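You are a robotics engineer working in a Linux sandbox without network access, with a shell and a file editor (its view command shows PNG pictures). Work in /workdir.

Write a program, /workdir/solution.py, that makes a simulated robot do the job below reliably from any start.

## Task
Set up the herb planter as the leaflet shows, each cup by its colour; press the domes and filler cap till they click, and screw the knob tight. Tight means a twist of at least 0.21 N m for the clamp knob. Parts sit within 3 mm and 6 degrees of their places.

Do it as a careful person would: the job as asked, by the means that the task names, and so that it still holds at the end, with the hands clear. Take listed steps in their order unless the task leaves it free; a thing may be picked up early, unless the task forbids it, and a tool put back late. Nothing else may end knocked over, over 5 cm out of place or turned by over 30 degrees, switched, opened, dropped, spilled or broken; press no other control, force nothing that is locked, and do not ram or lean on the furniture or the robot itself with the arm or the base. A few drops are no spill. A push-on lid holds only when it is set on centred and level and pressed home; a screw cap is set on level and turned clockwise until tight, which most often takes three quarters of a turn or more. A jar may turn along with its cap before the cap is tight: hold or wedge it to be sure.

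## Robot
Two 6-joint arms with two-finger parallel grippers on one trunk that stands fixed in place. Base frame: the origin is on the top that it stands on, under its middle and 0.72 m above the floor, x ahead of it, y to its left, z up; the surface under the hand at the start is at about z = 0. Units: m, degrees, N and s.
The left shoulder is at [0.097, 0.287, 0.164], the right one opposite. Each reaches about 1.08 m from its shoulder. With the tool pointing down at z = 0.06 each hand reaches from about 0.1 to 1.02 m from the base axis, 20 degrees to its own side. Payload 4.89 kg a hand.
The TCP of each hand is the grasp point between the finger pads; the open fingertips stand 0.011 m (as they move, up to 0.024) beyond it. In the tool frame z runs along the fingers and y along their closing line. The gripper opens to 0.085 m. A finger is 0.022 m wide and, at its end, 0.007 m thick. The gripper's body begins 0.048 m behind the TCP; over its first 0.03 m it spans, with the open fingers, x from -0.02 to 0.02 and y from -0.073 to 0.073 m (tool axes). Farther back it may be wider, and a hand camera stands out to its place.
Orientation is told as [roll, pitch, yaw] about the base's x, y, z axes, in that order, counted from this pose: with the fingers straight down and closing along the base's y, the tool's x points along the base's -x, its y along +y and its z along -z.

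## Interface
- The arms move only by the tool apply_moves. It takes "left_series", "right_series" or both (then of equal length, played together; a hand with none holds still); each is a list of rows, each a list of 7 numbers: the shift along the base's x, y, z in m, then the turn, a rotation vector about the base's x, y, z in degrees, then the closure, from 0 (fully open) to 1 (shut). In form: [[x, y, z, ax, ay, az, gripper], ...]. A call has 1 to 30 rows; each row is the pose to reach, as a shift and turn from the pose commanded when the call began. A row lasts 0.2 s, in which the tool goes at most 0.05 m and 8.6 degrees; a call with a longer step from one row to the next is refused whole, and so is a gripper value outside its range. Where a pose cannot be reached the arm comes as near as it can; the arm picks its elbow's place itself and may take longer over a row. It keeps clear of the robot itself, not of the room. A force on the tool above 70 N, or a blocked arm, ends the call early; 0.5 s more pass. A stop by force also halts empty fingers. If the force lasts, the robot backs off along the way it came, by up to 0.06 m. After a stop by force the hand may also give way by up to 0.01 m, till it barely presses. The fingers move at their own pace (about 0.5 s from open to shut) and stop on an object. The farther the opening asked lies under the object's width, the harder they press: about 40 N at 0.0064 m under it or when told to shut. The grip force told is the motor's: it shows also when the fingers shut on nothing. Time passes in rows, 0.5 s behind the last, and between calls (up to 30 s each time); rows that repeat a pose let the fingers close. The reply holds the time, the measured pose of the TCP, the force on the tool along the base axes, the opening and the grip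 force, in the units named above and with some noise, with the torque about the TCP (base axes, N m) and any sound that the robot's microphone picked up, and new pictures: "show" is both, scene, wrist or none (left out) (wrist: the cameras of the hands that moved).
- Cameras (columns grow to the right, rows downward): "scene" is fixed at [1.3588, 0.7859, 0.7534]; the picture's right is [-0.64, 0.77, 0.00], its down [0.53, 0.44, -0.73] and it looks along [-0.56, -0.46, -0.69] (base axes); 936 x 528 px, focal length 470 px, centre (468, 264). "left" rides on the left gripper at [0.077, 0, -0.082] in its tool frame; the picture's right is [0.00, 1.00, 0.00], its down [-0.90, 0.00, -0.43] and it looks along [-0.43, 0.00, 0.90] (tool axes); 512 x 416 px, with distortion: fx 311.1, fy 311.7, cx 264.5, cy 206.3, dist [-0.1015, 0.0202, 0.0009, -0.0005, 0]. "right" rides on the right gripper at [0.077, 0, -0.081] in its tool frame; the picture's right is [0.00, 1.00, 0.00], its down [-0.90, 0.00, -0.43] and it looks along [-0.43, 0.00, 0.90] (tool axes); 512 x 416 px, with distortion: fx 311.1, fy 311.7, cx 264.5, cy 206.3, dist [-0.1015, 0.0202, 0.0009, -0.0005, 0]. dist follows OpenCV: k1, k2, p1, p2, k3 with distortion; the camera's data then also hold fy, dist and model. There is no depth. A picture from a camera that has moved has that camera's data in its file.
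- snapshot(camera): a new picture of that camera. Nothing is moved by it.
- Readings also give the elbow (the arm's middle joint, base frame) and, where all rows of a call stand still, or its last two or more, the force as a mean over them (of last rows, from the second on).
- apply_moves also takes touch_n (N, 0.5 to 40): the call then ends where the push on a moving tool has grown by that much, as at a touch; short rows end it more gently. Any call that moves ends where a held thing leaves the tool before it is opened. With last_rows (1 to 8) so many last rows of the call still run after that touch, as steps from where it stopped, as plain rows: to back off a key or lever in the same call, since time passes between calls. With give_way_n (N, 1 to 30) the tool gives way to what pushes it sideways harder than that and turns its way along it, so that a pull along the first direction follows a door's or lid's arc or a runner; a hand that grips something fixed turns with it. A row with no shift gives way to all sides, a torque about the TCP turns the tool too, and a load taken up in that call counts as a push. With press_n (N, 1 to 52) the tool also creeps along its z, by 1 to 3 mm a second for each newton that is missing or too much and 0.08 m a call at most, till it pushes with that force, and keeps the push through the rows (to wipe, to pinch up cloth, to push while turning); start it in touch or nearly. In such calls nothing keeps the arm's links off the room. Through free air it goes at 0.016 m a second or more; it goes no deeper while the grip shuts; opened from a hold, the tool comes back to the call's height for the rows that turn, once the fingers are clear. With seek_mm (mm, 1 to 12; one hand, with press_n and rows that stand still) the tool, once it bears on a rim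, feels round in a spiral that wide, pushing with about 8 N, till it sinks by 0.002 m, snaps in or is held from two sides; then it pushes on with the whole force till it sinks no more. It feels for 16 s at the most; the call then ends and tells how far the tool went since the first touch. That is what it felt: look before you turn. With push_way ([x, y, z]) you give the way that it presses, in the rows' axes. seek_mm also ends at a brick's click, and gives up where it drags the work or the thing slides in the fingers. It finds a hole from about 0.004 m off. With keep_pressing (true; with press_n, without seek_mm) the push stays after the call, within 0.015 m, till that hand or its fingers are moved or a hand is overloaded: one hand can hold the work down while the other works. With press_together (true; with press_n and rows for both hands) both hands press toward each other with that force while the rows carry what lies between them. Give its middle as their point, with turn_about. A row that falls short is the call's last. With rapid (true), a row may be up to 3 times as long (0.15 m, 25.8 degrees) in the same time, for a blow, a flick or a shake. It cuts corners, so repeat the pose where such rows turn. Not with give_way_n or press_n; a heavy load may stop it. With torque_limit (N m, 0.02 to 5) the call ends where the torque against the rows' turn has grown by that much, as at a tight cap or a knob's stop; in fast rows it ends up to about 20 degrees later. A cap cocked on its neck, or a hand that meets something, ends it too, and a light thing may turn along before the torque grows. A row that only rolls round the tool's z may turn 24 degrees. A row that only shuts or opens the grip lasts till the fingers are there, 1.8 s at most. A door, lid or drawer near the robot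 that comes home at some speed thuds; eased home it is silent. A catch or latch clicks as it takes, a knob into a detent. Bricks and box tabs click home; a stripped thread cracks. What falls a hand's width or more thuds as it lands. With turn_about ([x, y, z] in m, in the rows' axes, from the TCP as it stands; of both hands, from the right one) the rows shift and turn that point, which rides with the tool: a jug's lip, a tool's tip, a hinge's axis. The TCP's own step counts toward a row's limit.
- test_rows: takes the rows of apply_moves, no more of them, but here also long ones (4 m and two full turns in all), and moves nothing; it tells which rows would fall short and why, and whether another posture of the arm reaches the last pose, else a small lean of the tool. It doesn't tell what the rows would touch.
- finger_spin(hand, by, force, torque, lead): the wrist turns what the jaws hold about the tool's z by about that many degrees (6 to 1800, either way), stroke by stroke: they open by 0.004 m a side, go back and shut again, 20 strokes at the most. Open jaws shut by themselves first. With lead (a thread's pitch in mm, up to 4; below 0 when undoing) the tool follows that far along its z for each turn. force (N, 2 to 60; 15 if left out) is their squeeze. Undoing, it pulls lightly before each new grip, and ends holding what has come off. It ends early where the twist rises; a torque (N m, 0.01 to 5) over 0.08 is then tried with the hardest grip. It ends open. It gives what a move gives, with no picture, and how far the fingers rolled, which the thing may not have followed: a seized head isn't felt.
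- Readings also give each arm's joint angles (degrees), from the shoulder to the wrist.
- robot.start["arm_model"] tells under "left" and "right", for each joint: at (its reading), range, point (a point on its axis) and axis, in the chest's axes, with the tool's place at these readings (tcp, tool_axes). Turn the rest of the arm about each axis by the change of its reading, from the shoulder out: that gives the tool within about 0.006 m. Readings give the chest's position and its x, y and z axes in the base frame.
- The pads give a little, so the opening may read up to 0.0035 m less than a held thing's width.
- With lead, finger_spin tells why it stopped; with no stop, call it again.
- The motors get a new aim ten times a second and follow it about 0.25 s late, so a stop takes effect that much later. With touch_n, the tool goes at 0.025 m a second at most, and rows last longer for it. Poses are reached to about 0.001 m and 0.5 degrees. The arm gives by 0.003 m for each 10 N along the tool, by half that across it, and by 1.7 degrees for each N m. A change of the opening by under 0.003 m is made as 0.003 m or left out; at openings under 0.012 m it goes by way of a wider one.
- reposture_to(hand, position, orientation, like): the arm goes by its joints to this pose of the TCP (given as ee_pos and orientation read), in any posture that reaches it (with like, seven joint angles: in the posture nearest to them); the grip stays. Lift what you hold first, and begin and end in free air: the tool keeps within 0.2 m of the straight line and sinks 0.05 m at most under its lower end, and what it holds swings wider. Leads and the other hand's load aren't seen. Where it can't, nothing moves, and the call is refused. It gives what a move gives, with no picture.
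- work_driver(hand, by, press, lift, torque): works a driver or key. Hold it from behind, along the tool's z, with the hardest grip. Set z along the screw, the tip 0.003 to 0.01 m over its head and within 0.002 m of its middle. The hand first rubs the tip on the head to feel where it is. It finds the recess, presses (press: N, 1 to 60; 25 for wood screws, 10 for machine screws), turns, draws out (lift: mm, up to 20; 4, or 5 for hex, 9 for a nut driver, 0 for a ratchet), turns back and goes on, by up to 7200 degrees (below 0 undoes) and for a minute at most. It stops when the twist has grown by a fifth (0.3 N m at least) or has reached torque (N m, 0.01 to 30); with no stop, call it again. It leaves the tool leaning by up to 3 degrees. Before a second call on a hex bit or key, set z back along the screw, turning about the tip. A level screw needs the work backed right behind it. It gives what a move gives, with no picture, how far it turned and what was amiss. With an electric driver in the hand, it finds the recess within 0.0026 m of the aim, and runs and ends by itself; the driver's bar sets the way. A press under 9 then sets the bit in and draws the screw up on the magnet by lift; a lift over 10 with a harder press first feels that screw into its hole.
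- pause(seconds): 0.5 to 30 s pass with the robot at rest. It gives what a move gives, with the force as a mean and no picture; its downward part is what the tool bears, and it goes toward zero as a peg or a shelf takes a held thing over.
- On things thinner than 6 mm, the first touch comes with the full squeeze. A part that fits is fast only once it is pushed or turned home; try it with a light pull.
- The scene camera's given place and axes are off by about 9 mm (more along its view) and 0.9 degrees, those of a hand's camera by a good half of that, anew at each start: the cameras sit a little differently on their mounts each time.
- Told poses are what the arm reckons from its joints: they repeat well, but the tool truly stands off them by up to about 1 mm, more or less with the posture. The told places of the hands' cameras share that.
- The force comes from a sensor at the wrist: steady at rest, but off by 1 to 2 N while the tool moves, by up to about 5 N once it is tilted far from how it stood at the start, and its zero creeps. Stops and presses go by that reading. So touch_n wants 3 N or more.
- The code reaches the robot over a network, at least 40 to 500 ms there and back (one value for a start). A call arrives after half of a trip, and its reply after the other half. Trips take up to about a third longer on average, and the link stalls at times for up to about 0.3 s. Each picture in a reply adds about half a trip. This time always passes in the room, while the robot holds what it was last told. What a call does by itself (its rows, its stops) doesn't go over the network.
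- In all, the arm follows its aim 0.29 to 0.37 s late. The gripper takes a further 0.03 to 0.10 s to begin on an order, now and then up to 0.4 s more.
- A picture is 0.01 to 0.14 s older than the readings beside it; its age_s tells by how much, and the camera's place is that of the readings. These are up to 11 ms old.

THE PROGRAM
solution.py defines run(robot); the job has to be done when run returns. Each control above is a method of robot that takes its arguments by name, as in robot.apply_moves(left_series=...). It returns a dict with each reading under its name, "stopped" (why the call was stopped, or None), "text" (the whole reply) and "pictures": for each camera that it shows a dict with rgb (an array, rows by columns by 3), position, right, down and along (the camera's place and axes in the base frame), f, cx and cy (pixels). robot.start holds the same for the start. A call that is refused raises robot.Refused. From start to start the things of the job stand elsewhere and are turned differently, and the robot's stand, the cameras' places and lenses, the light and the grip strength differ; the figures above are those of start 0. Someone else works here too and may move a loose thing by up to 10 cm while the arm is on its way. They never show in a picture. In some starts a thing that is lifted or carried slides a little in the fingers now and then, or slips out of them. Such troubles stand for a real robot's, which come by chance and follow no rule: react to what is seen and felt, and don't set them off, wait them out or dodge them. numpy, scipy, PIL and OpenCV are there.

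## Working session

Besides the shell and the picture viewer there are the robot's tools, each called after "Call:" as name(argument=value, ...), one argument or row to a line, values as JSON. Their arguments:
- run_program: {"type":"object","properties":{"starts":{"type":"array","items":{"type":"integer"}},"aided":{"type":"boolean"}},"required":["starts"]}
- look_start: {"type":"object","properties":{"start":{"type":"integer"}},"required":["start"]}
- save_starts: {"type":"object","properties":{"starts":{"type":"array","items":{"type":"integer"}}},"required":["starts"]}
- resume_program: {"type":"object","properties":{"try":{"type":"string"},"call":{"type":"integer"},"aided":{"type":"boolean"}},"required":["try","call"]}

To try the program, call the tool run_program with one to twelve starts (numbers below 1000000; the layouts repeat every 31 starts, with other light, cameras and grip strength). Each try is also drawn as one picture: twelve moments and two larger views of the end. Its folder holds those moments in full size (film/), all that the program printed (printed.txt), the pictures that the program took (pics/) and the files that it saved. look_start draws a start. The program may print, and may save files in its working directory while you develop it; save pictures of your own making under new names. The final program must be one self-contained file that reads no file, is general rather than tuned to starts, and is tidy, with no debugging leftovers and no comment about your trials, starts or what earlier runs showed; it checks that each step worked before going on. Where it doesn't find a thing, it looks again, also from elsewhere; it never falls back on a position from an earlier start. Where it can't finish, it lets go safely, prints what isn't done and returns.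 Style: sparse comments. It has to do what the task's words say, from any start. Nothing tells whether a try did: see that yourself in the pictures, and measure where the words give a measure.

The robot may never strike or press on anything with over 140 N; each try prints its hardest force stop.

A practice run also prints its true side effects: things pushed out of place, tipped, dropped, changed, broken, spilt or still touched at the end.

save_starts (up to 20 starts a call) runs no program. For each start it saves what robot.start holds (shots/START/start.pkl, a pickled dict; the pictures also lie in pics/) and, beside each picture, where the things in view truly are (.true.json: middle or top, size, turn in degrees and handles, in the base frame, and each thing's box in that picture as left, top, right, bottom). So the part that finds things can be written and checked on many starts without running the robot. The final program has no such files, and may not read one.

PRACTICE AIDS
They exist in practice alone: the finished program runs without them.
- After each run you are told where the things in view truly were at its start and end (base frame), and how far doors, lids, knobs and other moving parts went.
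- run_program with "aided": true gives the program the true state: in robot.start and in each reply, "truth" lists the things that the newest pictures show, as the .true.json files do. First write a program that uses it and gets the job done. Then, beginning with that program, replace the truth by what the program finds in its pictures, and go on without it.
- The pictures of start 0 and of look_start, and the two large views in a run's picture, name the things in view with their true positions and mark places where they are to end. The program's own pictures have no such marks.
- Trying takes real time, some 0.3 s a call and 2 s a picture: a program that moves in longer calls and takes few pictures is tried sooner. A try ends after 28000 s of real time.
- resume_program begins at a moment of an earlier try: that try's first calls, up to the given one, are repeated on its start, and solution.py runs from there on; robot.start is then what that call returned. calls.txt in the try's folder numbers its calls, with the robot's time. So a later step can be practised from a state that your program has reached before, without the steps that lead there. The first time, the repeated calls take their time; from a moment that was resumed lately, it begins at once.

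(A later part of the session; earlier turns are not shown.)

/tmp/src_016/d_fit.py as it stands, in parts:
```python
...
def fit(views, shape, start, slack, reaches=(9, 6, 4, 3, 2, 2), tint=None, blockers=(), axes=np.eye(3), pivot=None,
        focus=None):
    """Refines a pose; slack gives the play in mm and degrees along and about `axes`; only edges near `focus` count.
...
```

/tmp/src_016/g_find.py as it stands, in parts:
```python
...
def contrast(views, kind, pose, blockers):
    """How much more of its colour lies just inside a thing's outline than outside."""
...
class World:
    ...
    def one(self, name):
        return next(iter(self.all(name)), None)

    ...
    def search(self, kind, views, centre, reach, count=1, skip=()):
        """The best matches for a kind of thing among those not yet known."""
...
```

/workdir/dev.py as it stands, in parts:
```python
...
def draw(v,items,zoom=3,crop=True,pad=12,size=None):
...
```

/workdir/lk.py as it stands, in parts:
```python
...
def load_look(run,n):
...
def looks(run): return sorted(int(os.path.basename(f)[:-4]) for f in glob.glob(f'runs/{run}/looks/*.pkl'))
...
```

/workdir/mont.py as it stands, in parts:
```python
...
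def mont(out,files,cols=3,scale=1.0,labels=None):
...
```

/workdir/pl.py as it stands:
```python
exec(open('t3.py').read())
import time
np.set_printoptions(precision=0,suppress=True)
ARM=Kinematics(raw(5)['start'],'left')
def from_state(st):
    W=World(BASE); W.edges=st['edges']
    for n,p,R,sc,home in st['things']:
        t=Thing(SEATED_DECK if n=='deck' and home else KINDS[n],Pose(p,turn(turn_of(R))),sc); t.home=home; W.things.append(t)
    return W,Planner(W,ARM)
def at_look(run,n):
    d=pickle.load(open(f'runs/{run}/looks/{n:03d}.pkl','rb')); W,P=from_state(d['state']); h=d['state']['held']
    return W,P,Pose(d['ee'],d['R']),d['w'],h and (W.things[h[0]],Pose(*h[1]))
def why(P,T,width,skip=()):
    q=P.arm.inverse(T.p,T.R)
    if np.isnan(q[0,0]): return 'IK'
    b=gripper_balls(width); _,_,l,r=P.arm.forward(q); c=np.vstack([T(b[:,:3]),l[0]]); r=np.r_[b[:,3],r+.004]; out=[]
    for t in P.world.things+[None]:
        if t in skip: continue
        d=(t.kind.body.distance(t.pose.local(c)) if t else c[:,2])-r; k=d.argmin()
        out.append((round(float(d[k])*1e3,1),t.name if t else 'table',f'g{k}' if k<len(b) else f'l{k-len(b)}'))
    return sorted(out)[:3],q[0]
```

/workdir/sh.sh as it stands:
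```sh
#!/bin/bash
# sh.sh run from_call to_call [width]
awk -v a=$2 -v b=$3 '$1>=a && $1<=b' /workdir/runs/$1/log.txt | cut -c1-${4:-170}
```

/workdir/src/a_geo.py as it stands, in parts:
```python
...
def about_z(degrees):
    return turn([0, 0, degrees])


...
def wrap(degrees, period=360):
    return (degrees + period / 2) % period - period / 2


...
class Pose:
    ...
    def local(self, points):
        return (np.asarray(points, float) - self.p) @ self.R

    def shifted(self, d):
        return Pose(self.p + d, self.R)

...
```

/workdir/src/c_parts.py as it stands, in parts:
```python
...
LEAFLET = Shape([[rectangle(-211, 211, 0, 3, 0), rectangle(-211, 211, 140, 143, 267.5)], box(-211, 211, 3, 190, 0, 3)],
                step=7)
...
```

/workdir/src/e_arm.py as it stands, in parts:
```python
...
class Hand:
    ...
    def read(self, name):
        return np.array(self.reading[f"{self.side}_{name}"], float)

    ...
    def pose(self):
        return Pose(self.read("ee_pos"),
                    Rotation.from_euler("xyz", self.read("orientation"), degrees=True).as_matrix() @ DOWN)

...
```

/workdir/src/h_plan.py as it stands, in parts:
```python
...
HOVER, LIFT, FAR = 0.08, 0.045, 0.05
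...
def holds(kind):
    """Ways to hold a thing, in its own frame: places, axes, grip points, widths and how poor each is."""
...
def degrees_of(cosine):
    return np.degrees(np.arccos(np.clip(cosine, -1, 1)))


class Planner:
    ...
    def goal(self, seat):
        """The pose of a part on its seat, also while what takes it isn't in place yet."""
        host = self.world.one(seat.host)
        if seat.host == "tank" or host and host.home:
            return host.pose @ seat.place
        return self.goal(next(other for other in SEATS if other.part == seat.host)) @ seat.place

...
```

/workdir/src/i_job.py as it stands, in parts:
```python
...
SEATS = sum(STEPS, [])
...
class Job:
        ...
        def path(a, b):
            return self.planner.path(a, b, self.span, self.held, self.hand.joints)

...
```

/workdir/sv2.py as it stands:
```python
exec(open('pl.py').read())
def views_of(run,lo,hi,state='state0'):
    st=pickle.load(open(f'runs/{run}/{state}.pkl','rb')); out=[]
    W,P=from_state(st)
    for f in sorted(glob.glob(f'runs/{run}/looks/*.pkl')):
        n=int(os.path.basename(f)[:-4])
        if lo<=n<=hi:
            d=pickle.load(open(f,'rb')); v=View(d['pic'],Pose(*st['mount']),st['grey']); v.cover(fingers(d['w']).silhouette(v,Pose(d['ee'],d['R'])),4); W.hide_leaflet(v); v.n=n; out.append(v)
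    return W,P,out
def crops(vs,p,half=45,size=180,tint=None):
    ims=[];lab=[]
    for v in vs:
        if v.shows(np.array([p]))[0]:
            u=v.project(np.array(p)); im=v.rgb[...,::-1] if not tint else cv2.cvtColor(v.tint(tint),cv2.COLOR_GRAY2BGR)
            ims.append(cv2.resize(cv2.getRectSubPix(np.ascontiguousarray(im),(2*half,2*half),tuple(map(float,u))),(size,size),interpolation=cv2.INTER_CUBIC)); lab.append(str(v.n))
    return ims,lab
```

View /workdir/v/m.png

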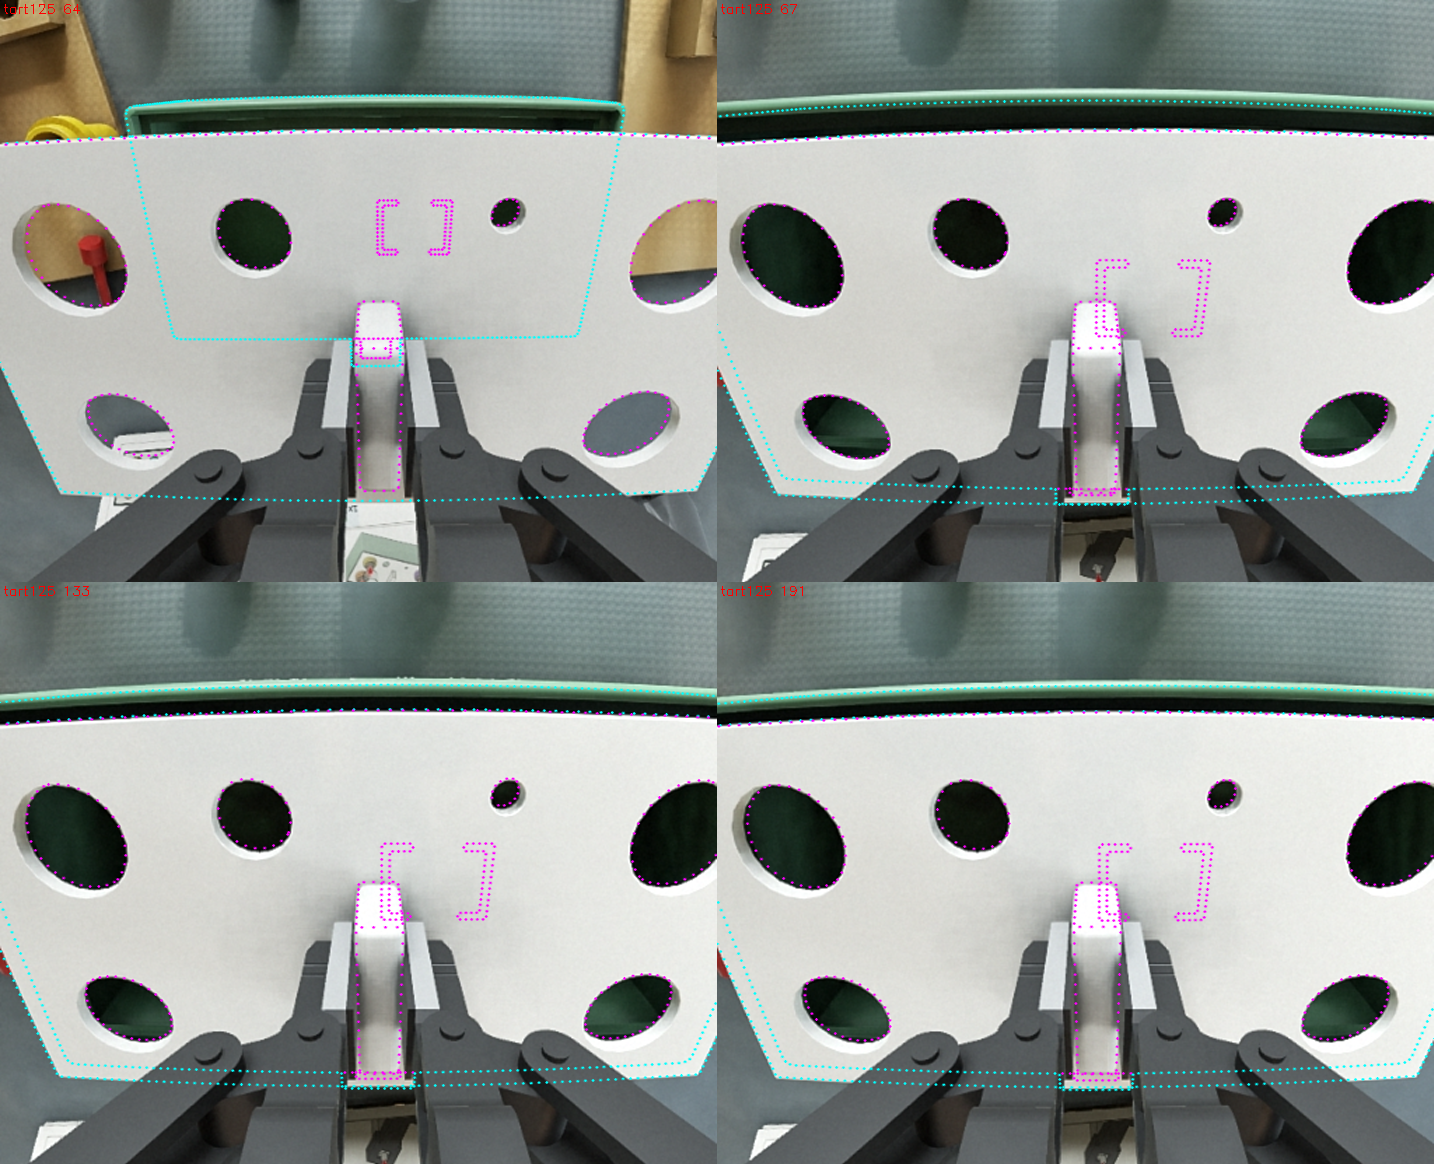

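```bash
cd /workdir && ./sh.sh 017_start135 490 690 135 | grep -v "stopped touch" | head -56; ./sh.sh 017_start128 490 568 135 | grep -v "stopped touch" | tail -28; ./sh.sh 017_start129 657 690 135
```

```text
496 987s down post left 40.4 [-0.8 -1.1] [-0.2 -0.5  0.6] [ 0.1 -0.1  0. ] 30.0
502 996s down post left 40.4 [ 1.4 -0.3] [-0.2  0.4  1.2] [-0.1 -0.   0. ] 30.4
508 1004s down post left 40.4 [-1.5  0.2] [-0.7 -0.1  1. ] [ 0.  -0.1  0. ] 29.5
514 1012s down post left 40.1 [-0.2 -1. ] [-0.2  0.1  0.9] [-0. -0.  0.] 30.0
520 1021s down post left 40.4 [ 0.4 -0.3] [-0.7  0.1  1. ] [-0.  -0.1  0. ] 29.5
526 1029s down post left 40.2 [-1.7 -0.4] [-0.6 -0.2  0.7] [ 0. -0.  0.] 29.8
532 1038s down post left 40.3 [2.8 0.6] [-0.7  0.2  1. ] [-0.  -0.1  0. ] 30.1
538 1046s down post left 40.2 [-1.5  1.7] [-0.9  0.   1. ] [ 0.  -0.1  0. ] 30.2
544 1055s down post left 40.3 [ 0.5 -1.4] [-0.6  0.4  0.8] [-0.1 -0.1  0. ] 30.0
550 1063s down post left 40.4 [0.9 1.6] [-1.   0.2  0.9] [-0.1 -0.1  0. ] 30.1
556 1072s down post left 40.2 [ 0.3 -3. ] [-0.3 -0.1  1.2] [ 0.1 -0.   0. ] 30.0
562 1080s down post left 40.5 [1.  1.6] [-1.1  0.   1.2] [ 0.  -0.1  0. ] 30.0
568 1089s down post left 40.3 [-4.1 -1.1] [-0.9  0.   1.1] [-0.  -0.1  0. ] 30.1
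569 1090s MISHAP advance Mishap the post doesn't go in
572 1094s hold post [-0.   0.1 -0.1] -0.0 0.78 [-0.1  0.2 -0.1] -0.0 0.78
572 1094s anchor deck [ 0.4 -0.2 -0. ] -0.05 0.48
572 1094s host tank [0.1 0.1 0. ] -0.00 0.15
579 1105s down post left 40.4 [-1.9  0.1] [-1.1 -0.2  0.9] [ 0.  -0.1  0. ] 29.7
584 1113s down post left 38.1 [ 2.2 -0.3] [ 0.5 -0.8  0.2] [ 0.1 -0.2  0. ] 29.3
590 1121s down post left 40.3 [-0.4  0.4] [-0.4  0.5  0.9] [-0.1 -0.   0. ] 30.0
593 1125s down post left 40.4 [ 0.2 -1.3] [-0.4 -0.1  1. ] [ 0. -0.  0.] 29.1
599 1134s down post left 40.3 [0.6 1.4] [-1.1 -0.2  1.2] [ 0.  -0.1  0. ] 29.7
603 1139s down post left 40.3 [-1.4 -0.7] [-0.8 -0.4  1.3] [ 0.  -0.1  0. ] 30.1
609 1148s down post left 40.2 [1.7 0.6] [-0.3 -0.1  0.8] [ 0. -0.  0.] 29.3
612 1152s down post left 40.4 [-2.4  1. ] [-0.7  0.   1.3] [ 0.  -0.1  0. ] 29.5
618 1161s down post left 39.9 [ 1.1 -1.5] [-0.4  0.1  0.9] [ 0. -0. -0.] 29.4
623 1168s down post left 40.4 [-0.5  2.3] [-1.4 -0.3  1.1] [ 0.  -0.2  0. ] 29.7
629 1176s down post left 40.4 [-0.2 -3.4] [-0.5  0.2  1.2] [-0.1 -0.   0. ] 29.8
635 1184s down post left 40.5 [0.6 2.4] [-0.4 -0.1  1.2] [ 0. -0.  0.] 29.3
639 1190s down post left 40.3 [-1.8 -1.1] [-0.8  0.   0.7] [-0. -0.  0.] 29.9
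640 1192s MISHAP advance Mishap the post doesn't go in
643 1196s hold post [ 0.1  0.  -0.1] 0.0 0.77 [ 0.2  0.1 -0.3] -0.0 0.77
643 1196s anchor deck [ 0.1 -0.1 -0. ] -0.12 0.52
643 1196s host tank [0.2 0.1 0. ] -0.00 0.17
648 1204s down post left 40.3 [ 0.1 -0.4] [-0.4  0.   1. ] [-0. -0.  0.] 29.7
654 1217s down post left 17.2 [ 2.4 -0.5] [ 0.1 -0.3 -1.5] [-0.2 -0.2 -0. ] 29.6
657 1220s confirm post [-0.2 -0.2 -0.1] tilt 0.8 yaw -0.1 0.31
657 1220s ==== STEP 17 lamp cpu 90
659 1225s sight lamp [ 0.3 -0.3  0. ] tilt 0 score 0.76
661 1228s sight lamp [ 0.1 -0.1 -0. ] tilt 0 score 0.70
664 1236s grip lamp tilt 0 direct True w 24.1/24.0 [-0.7 -0.3  0.4] [-0.8  0.2  0.7] 29.7
667 1242s hold lamp [-0.2  0.1  0.2] -0.6 0.61 [-0.2  0.1  0.2] -0.7 0.60
667 1242s anchor deck [ 0.  -0.6  0. ] -0.19 0.65
667 1242s host post [-0.4 -1.1 -0. ] -0.12 0.36
670 1245s hold lamp [-0.2 -0.3 -0.3] -0.2 0.59 [-0.1 -0.3 -0.5] -0.2 0.60
670 1245s anchor deck [ 0.7 -1.1  0.1] -0.57 0.69
670 1245s host post [0. 0. 0.] 0.00 0.00
675 1256s down lamp left 16.6 [-0.6  0.1] [-0.6  0.1  0.9] [ 0.1 -0.1  0. ] 29.8
678 1263s down lamp left -0.1 [1.6 0.5] [-0.8 -0.1  1.2] [ 0.  -0.1  0. ] 29.9
681 1267s confirm lamp [ 1.4 -0.5 -0.1] tilt 0.9 yaw -1.4 0.53
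681 1267s ==== STEP 18 knob cpu 91
683 1270s sight knob [-0.5 -0.7 -0.2] tilt 0 score 0.69
685 1273s sight knob [ 0.3  0.1 -0. ] tilt 0 score 0.76
688 1281s grip knob tilt 0 direct True w 29.0/29.8 [-0.5  0.  -0.3] [-0.8  0.   0.3] 29.4
492 929s hold knob [-0.3  0.  -0.2] 0.0 0.73 [-0.6  0.1  0.1] 0.1 0.73
492 929s anchor deck [ 0.1 -0.  -0.1] 0.01 0.74
492 929s host post [0. 0. 0.] 0.00 0.00
497 936s down knob left 12.0 [-0.5 -0.1] [-0.4  1.   1.6] [-0.1 -0.   0. ] 39.2
500 940s down knob left 12.0 [1.6 0.2] [-0.3  0.4  2. ] [-0.  0.  0.] 39.8
503 945s down knob left 12.1 [-0.9  0.9] [-0.6  0.8  1.8] [-0.1 -0.1 -0. ] 39.2
509 953s down knob left 12.0 [ 0.2 -1.2] [0.  0.9 2. ] [-0.1  0.   0. ] 39.2
515 961s down knob left 12.1 [0.7 1.8] [-0.4  0.8  0.9] [-0.1 -0.  -0. ] 39.7
521 969s down knob left 12.1 [-0.6 -0.7] [-0.3  0.8  1.5] [-0.1 -0.   0. ] 39.2
524 973s down knob left 12.0 [2.7 0. ] [-0.2  0.5  0.8] [-0.1  0.   0. ] 39.5
530 981s down knob left 12.0 [-2.1  1.6] [-0.2  0.5  1.7] [-0.1  0.   0. ] 39.8
536 989s down knob left 12.0 [ 1.4 -2.3] [-1.   0.6  1.4] [-0.1 -0.1  0. ] 39.3
542 997s down knob left 12.0 [-0.2  2.6] [-0.8  0.4  1.7] [-0.1 -0.1  0. ] 39.8
548 1005s down knob left 12.0 [-0.8 -2.9] [0.2 0.6 1.6] [-0.1  0.1 -0. ] 39.4
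554 1012s down knob left 11.9 [1.3 1.7] [-0.3  0.6  1.7] [-0.1 -0.   0. ] 39.6
557 1017s down knob left 11.9 [-1.9 -0.9] [-0.8  0.2  1.8] [-0.  -0.1  0. ] 39.4
558 1018s MISHAP advance Mishap the knob doesn't go in
561 1022s hold knob [0.  0.1 0.1] -0.0 0.71 [-0.2  0.2  0.2] -0.3 0.73
561 1022s anchor deck [ 0.1  0.2 -0. ] -0.06 0.74
561 1022s host post [ 1.3 -0.7 -0. ] 0.00 0.54
564 1026s hold knob [0.1 0.  0.1] 0.0 0.75 [0.1 0.  0.1] 0.1 0.75
564 1026s anchor deck [ 0.   0.1 -0. ] 0.07 0.82
564 1026s host post [0. 0. 0.] 0.00 0.00
566 1030s down knob left 7.4 [ 0.4 -0.1] [0.  0.2 1.8] [-0.1 -0.1  0. ] 39.1
568 1071s spin 540.0 left 5.1 q -86 w 29.2 [-2. -3.  0.] [-0.4  0.4  2.6] None
657 1352s twist {} -1.5 [  5. -10.  17.] [-1.3  0.5 -0.5] stopped in row 5 (left hand): the torque grew by the amount asked; the comman
663 1360s track leaflet 0.21 [(array([ 66.2, 121.4,   0. ]), 0, 0.32)]
663 1360s leaflet False [0. 0. 0.] 0.0 0.41567091070679296
665 1366s stopped touch
665 1366s MISHAP restore_leaflet Mishap the leaflet isn't where it was seen
670 1372s track leaflet 0.16 [(array([-40.6,  -0.3,  -0. ]), 0, 0.34)]
670 1372s leaflet False [0. 0. 0.] 0.0 0.41567091070679296
672 1378s stopped touch
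672 1378s MISHAP restore_leaflet Mishap the leaflet isn't where it was seen
677 1385s track leaflet 0.17 []
677 1385s leaflet False [0. 0. 0.] 0.0 0.41567091070679296
679 1390s stopped touch
679 1390s MISHAP restore_leaflet Mishap the leaflet isn't where it was seen
681 1396s END cpu 122
```

```bash
cd /workdir && python - <<'EOF'
import glob,re,collections
C=collections.defaultdict(list)
for f in sorted(glob.glob('runs/017_*/log.txt')):
    n=0
    for l in open(f):
        if '==== STEP' in l or ' END ' in l:
            if n: C[name].append(n)
            n=0
        m=re.search(r' down (\w+)',l)
        if m: n+=1; name=m[1]
for k,v in C.items(): print(k,v)
EOF
grep -h "host tank" runs/017_*/log.txt | cut -c1-80 | awk '{print $NF}' | tr '\n' ' '; echo;  grep -h "host post" runs/017_*/log.txt | awk '{print $NF}' | tr '\n' ' '; python lk.py 1.4 2 017_start135:572,670:deck,tank,post 017_start128:489,492:post,lamp,knob
```

```text
pump [1, 1, 1, 1, 1, 1, 1, 1, 1, 1, 1, 1]
deck [1, 30, 1, 1, 1, 1, 1, 5, 1, 14, 1, 1]
blue [1, 1, 1, 1, 1, 1, 1, 1, 1, 1, 1, 1]
orange [1, 1, 1, 1, 1, 1, 1, 1, 1, 1, 1, 1]
yellow [1, 1, 1, 1, 1, 1, 1, 1, 1, 1, 1, 1]
purple [1, 1, 1, 1, 1, 1, 1, 1, 1, 1, 1, 1]
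pellet [1, 1, 1, 1, 1, 1, 1, 1, 1, 1, 1, 1, 1, 1, 1, 1, 1, 1, 1, 1, 1, 1, 1, 1, 1, 1, 1, 1, 1, 1, 1, 1, 1, 1, 1, 1, 1, 1, 1, 1, 1, 1, 1, 1, 1, 1, 1, 1]
dome [1, 1, 1, 2, 1, 1, 1, 1, 1, 1, 1, 1, 1, 1, 1, 1, 1, 1, 1, 1, 1, 1, 1, 1, 1, 1, 1, 5, 2, 1, 1, 1, 1, 1, 1, 1, 1, 1, 1, 1, 1, 1, 1, 1, 1, 1, 1]
stick [1, 1, 1, 1, 1, 1, 1, 1, 1, 1]
cap [1, 1, 1, 1, 1, 4, 1, 3, 1, 1, 1]
post [1, 1, 1, 1, 1, 1, 1, 2, 1, 28]
lamp [1, 1, 1, 1, 1, 1, 1, 1, 1, 2]
knob [1, 2, 14, 9, 4, 1, 9, 2, 1, 1]
0.72 0.74 0.71 0.70 0.75 0.00 0.66 0.69 0.57 0.11 0.15 0.17 
0.00 0.00 0.61 0.00 0.73 0.00 0.55 0.00 0.73 0.00 0.49 0.00 0.54 0.00 0.71 0.00 0.39 0.00 0.60 0.00 0.54 0.00 0.74 0.00 0.48 0.00 0.72 0.00 0.42 0.00 0.64 0.00 0.61 0.00 0.66 0.00 0.57 0.00 0.36 0.00 0.51 0.00 
```

View /workdir/v/m.png

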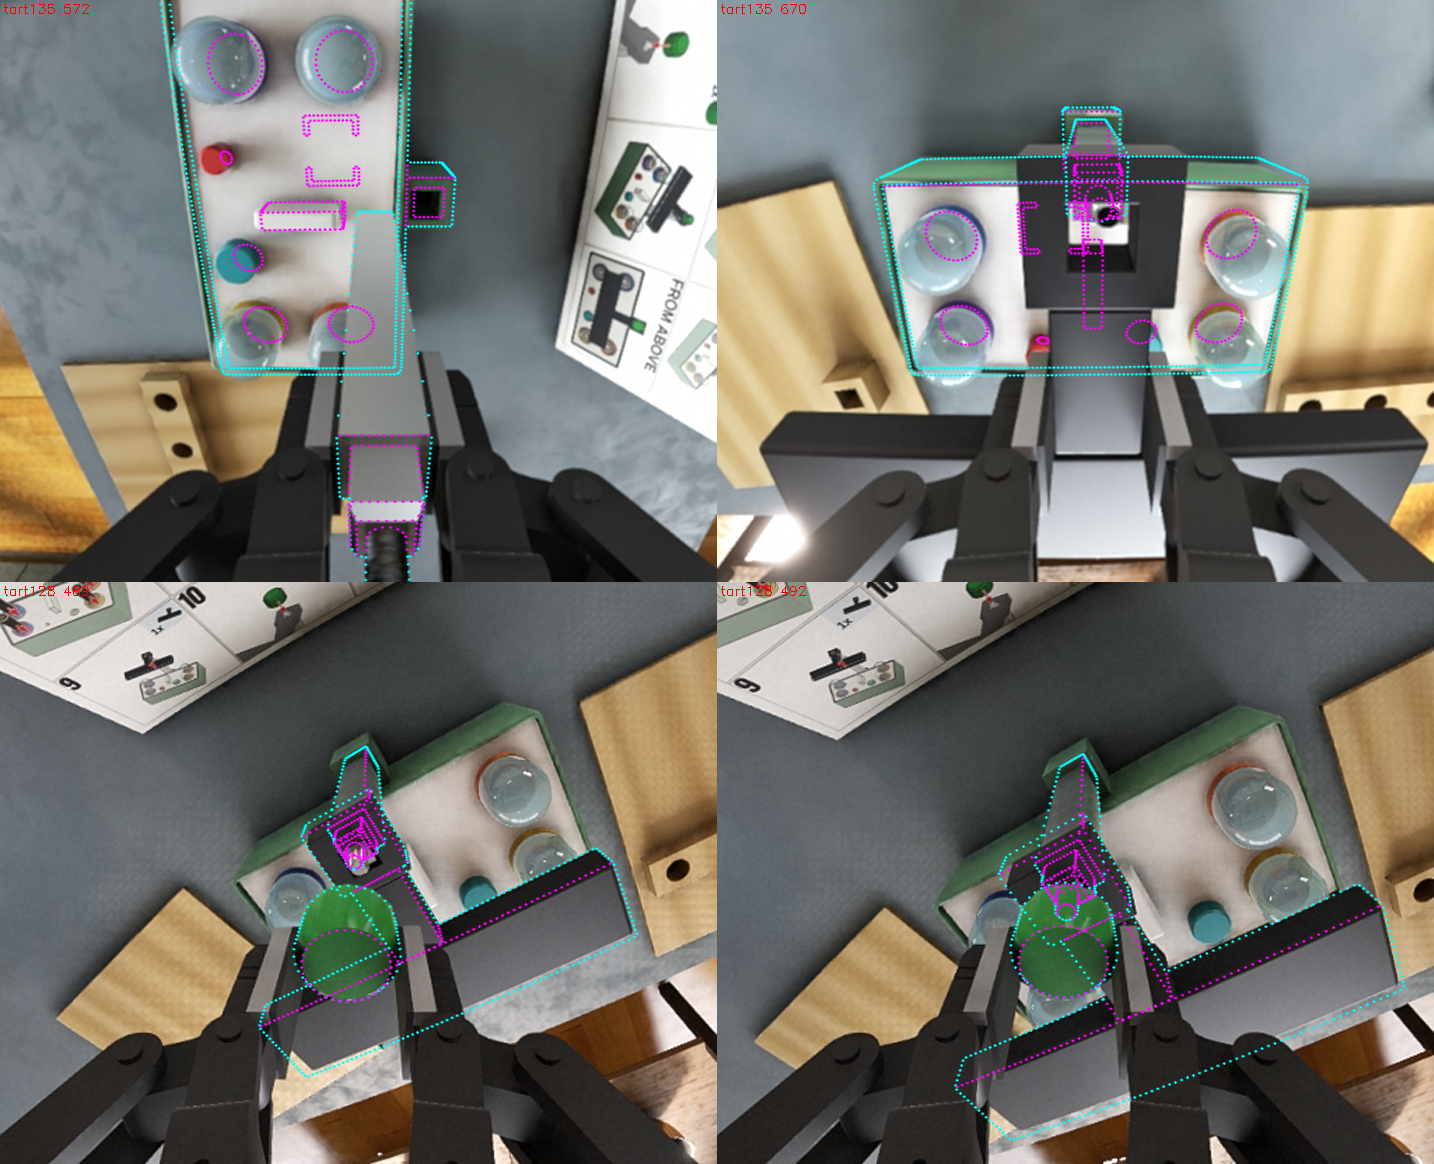

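```bash
cd /workdir && cat > v/t43.py <<'EOF'
exec(open('sv2.py').read())
W,P,T,w,h=at_look('017_start126',400 if os.path.exists('runs/017_start126/looks/400.pkl') else min((int(os.path.basename(f)[:3]) for f in glob.glob('runs/017_start126/looks/*')),key=lambda n:abs(n-400)))
st=W.one('stick'); seat=SEATS[14]; goal=P.goal(seat); print(goal.p*1e3, W.one('leaflet').pose.p*1e3, W.one('leaflet').pose.yaw)
p,R,points,widths,cost=holds(st.kind); pitch=degrees_of(-R[:,2,2])
for want in (52.5,45,37.5):
    k=[k for k in np.flatnonzero((abs(pitch-want)<1)&(cost==0))]
    seen=set()
    for kk in k:
        hold=Pose(p[kk],R[kk]).inv
        key=tuple(np.round(hold.axis,1))
        if key in seen: continue
        seen.add(key); print(want,key)
        res=[]
        for sp in st.kind.spins:
            tool=goal@Pose(R=sp)@hold.inv
            r=[why(P,tool.shifted(Z*(seat.drop+rise)),widths[kk]+.01,[st]) for rise in (.003,seat.depth,seat.depth+HOVER)]
            res.append('IK' if 'IK' in r else min(x[0][0] for x in r))
        print('  ',[r for r in res if r!='IK'])
EOF
python v/t43.py; ./sh.sh 017_start129 30 60 140 | head -20; python lk.py 0.9 3 017_start129:41,45,54,661,663,677:leaflet
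```

```text
[520. 345.  27.] [418. 564.   0.] 40.9065393713453
52.5 (np.float64(-0.8), np.float64(0.0), np.float64(-0.6))
   [(-44.5, 'leaflet', 'l33'), (-53.4, 'leaflet', 'l33'), (-45.3, 'leaflet', 'l33'), (-37.9, 'leaflet', 'l33'), (-15.5, 'dome', 'g22'), (-5.8, 'dome', 'g22'), (-12.5, 'dome', 'g48'), (-18.0, 'dome', 'g48'), (-19.7, 'post', 'l43'), (-14.3, 'dome', 'g49'), (-2.3, 'dome', 'g49'), (7.6, 'dome', 'g41'), (8.5, 'deck', 'g10'), (8.5, 'deck', 'g10'), (8.5, 'deck', 'g10'), (-8.2, 'tank', 'g55'), (-33.4, 'dome', 'g55'), (-27.1, 'dome', 'g55'), (-41.8, 'dome', 'g55'), (-18.6, 'dome', 'g55'), (-18.8, 'leaflet', 'l33'), (-47.5, 'leaflet', 'l33')]
52.5 (np.float64(0.8), np.float64(0.0), np.float64(-0.6))
   [(8.5, 'deck', 'g26'), (8.5, 'deck', 'g0'), (8.5, 'deck', 'g0'), (7.6, 'tank', 'g0'), (6.1, 'tank', 'g0'), (5.4, 'tank', 'g0'), (1.8, 'deck', 'g44'), (1.8, 'deck', 'g44'), (2.9, 'deck', 'g44'), (7.8, 'deck', 'g18'), (-18.8, 'leaflet', 'l33'), (-47.5, 'leaflet', 'l33'), (-44.5, 'leaflet', 'l33'), (-53.4, 'leaflet', 'l33'), (-45.3, 'leaflet', 'l33'), (-37.9, 'leaflet', 'l33'), (-15.5, 'dome', 'g44'), (-5.8, 'dome', 'g44'), (-12.5, 'dome', 'g18'), (-18.0, 'dome', 'g18'), (-19.7, 'post', 'l43'), (-14.3, 'dome', 'g19'), (-2.3, 'dome', 'g19'), (7.6, 'dome', 'g15')]
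45 (np.float64(-0.7), np.float64(0.0), np.float64(-0.7))
   [(-41.3, 'leaflet', 'l33'), (-46.9, 'leaflet', 'l33'), (-38.1, 'leaflet', 'l33'), (-12.9, 'dome', 'g22'), (-10.3, 'dome', 'g22'), (-2.7, 'dome', 'g22'), (-8.3, 'dome', 'g48'), (-12.8, 'dome', 'g48'), (-11.5, 'dome', 'g48'), (-10.5, 'dome', 'g49'), (-2.6, 'dome', 'g49'), (7.5, 'dome', 'g41'), (9.0, 'deck', 'g10'), (9.0, 'deck', 'g36'), (9.0, 'deck', 'g10'), (-2.7, 'dome', 'g55'), (-29.0, 'dome', 'g55'), (-24.5, 'dome', 'g55'), (-30.9, 'dome', 'g55'), (-15.9, 'dome', 'g55'), (0.3, 'leaflet', 'l33'), (-25.7, 'leaflet', 'l33')]
45 (np.float64(0.7), np.float64(0.0), np.float64(-0.7))
   [(9.0, 'deck', 'g26'), (9.0, 'deck', 'g0'), (9.0, 'deck', 'g26'), (7.5, 'tank', 'g0'), (6.1, 'tank', 'g0'), (5.6, 'tank', 'g0'), (5.9, 'tank', 'g0'), (6.6, 'deck', 'g44'), (7.8, 'deck', 'g44'), (9.0, 'deck', 'g26'), (0.3, 'leaflet', 'l33'), (-25.7, 'leaflet', 'l33'), (-41.3, 'leaflet', 'l33'), (-46.9, 'leaflet', 'l33'), (-38.1, 'leaflet', 'l33'), (-12.9, 'dome', 'g44'), (-10.3, 'dome', 'g44'), (-2.7, 'dome', 'g44'), (-8.3, 'dome', 'g18'), (-12.8, 'dome', 'g18'), (-11.5, 'dome', 'g18'), (-10.5, 'dome', 'g19'), (-2.6, 'dome', 'g19'), (7.5, 'dome', 'g15')]
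37.5 (np.float64(-0.6), np.float64(0.0), np.float64(-0.8))
   [(-13.6, 'leaflet', 'l33'), (-16.7, 'leaflet', 'l33'), (-7.9, 'leaflet', 'l33'), (-7.9, 'dome', 'g22'), (-5.0, 'dome', 'g22'), (1.1, 'dome', 'g22'), (-3.1, 'dome', 'g48'), (-7.6, 'dome', 'g48'), (-7.4, 'dome', 'g48'), (-6.4, 'dome', 'g49'), (-1.1, 'dome', 'g49'), (7.3, 'dome', 'g41'), (9.6, 'deck', 'g10'), (9.6, 'deck', 'g10'), (9.4, 'tank', 'g36'), (2.5, 'pellet', 'g55'), (-13.7, 'dome', 'g55'), (-11.6, 'dome', 'g55'), (-13.3, 'dome', 'g55'), (-4.4, 'dome', 'g55'), (9.6, 'deck', 'g10'), (-1.0, 'leaflet', 'l33')]
37.5 (np.float64(0.6), np.float64(0.0), np.float64(-0.8))
   [(9.6, 'deck', 'g26'), (9.6, 'deck', 'g26'), (9.4, 'tank', 'g0'), (7.5, 'tank', 'g0'), (6.3, 'tank', 'g0'), (5.9, 'tank', 'g0'), (6.4, 'tank', 'g0'), (7.7, 'tank', 'g0'), (9.6, 'deck', 'g26'), (9.6, 'deck', 'g0'), (9.6, 'deck', 'g26'), (-1.0, 'leaflet', 'l33'), (-13.6, 'leaflet', 'l33'), (-16.7, 'leaflet', 'l33'), (-7.9, 'leaflet', 'l33'), (-7.9, 'dome', 'g44'), (-5.0, 'dome', 'g44'), (1.1, 'dome', 'g44'), (-3.1, 'dome', 'g18'), (-7.6, 'dome', 'g18'), (-7.4, 'dome', 'g18'), (-6.4, 'dome', 'g19'), (-1.1, 'dome', 'g19'), (7.3, 'dome', 'g15')]
30 45s mount [ 3.  -1.4 -5.5] [] 23
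30 45s ==== STEP 0 pump cpu 39
32 78s sight pump [0.1 0.7 0.1] tilt 0 score 0.66
32 78s MISHAP advance NoWay 
33 80s make_way ['knob', 'pump'] 0 None
35 88s sight pump [-0.2  0.1  0. ] tilt 0 score 0.66
35 88s MISHAP advance NoWay 
36 90s make_way ['pump'] 0 None
38 98s sight pump [-0.1 -0.  -0. ] tilt 0 score 0.66
38 98s MISHAP advance NoWay 
39 100s make_way ['pump'] 1 [28.3 28.3 -0. ]
43 112s track leaflet 0.40 [(array([-3.7,  4.6, -0. ]), 0, 0.44)]
43 112s leaflet True [-0.   3.6 -0. ] 1.2317698434221924 0.40007295419333383
46 122s leaflet grip 0.0032 [-1.8 -0.8  0.8] [-0.3 -0.3 -0.1]
47 124s leaflet carried 0.0032 [-0.9 -0.3 -3.6] [-0.1  0.1  0.1]
54 133s track leaflet 0.29 [(array([17.2, 18.9, -0. ]), 0, 0.42)]
54 133s leaflet True [14.8 16.6 -0. ] -2.0343589963143813 0.41567091070679296
56 139s sight pump [-0.5 -0.1 -0. ] tilt 0 score 0.74
58 142s sight pump [ 0.6 -0.2 -0. ] tilt 0 score 0.70
```

View /workdir/v/m.png

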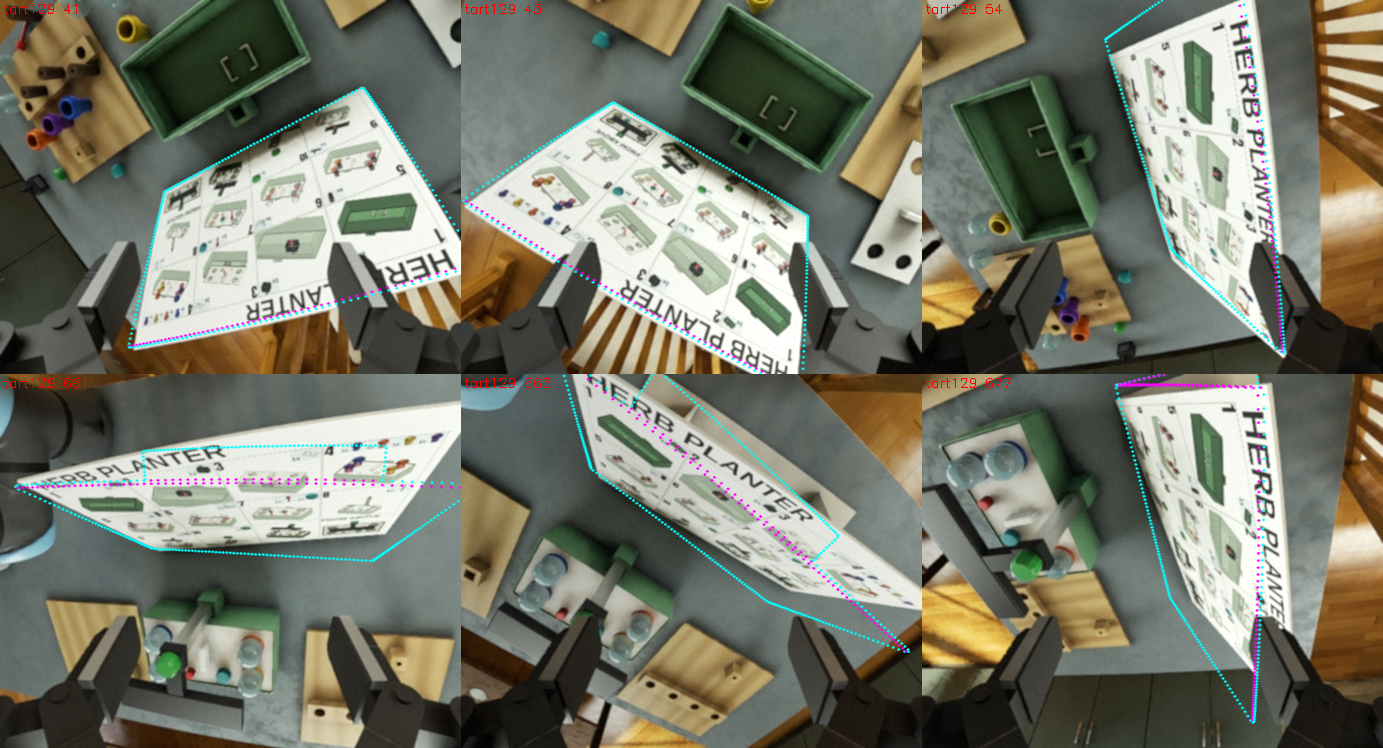

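```bash
cd /workdir && cat > v/t44.py <<'EOF'
exec(open('sv2.py').read()); exec(open('lk.py').read().split("if __name__")[0].split('\n',1)[1])
np.set_printoptions(precision=1)
ims=[]
for run,ns in (('017_start129',(661,663)),('017_start129',(675,677)),('017_start129',(52,54)),('017_start124',(46,48))):
    L=[load_look(run,min(looks(run),key=lambda k:abs(k-n))) for n in ns]; vs=[l[0] for l in L]; W=L[-1][1]; t=W.one('leaflet'); t0=time.time(); res=[]
    for dy in (0,.04,-.04):
        for yaw in (0,10,-10):
            st=t.pose@Pose([0,dy,0],about_z(yaw))
            p,e=fit(vs,LEAFLET,st,[20,20,.4,0,0,8],(40,28,20,14,9,6,4,3,2),'white')
            res.append((e,contrast(vs,t.kind,p,[]),p))
    res.sort(key=lambda r:-r[0]); print(run,ns,f'{time.time()-t0:.1f}s',[(round(e,2),round(c,2),(t.pose.local(p.p)*1e3)[:2],round(wrap(p.yaw-t.pose.yaw),1)) for e,c,p in res[:4]])
    ims+=[draw(v,[(LEAFLET,res[0][2])],zoom=.7,crop=False) for v in vs]
mont('v/m.png',ims,4,1,['']*8)
EOF
python v/t44.py
```

```text
017_start129 (661, 663) 0.8s [(np.float64(0.39), np.float64(0.48), array([16.1, 27.7]), np.float64(7.1)), (np.float64(0.39), np.float64(0.47), array([15.2, 27.5]), np.float64(7.1)), (np.float64(0.39), np.float64(0.47), array([15.4, 27.6]), np.float64(7.1)), (np.float64(0.3), np.float64(0.57), array([10.9, 25.2]), np.float64(5.7))]
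017_start129 (675, 677) 0.8s [(np.float64(0.49), np.float64(0.32), array([15.1, 20.3]), np.float64(7.4)), (np.float64(0.44), np.float64(0.33), array([15.3, 21.2]), np.float64(6.9)), (np.float64(0.43), np.float64(0.37), array([15.8, 31.9]), np.float64(7.2)), (np.float64(0.42), np.float64(0.37), array([15.9, 31.9]), np.float64(7.2))]
017_start129 (52, 54) 0.6s [(np.float64(0.37), np.float64(0.51), array([23.9, -1.9]), np.float64(-1.4)), (np.float64(0.32), np.float64(0.51), array([23. ,  3.4]), np.float64(-1.5)), (np.float64(0.31), np.float64(0.56), array([22.2,  1.2]), np.float64(-2.0)), (np.float64(0.31), np.float64(0.56), array([22.2,  1.1]), np.float64(-2.1))]
017_start124 (46, 48) 0.6s [(np.float64(0.4), np.float64(0.58), array([-0.6, -4.3]), np.float64(0.3)), (np.float64(0.39), np.float64(0.54), array([ 1.9, -3. ]), np.float64(1.4)), (np.float64(0.39), np.float64(0.54), array([ 2.1, -2.7]), np.float64(1.4)), (np.float64(0.39), np.float64(0.54), array([ 2.1, -2.6]), np.float64(1.4))]
```

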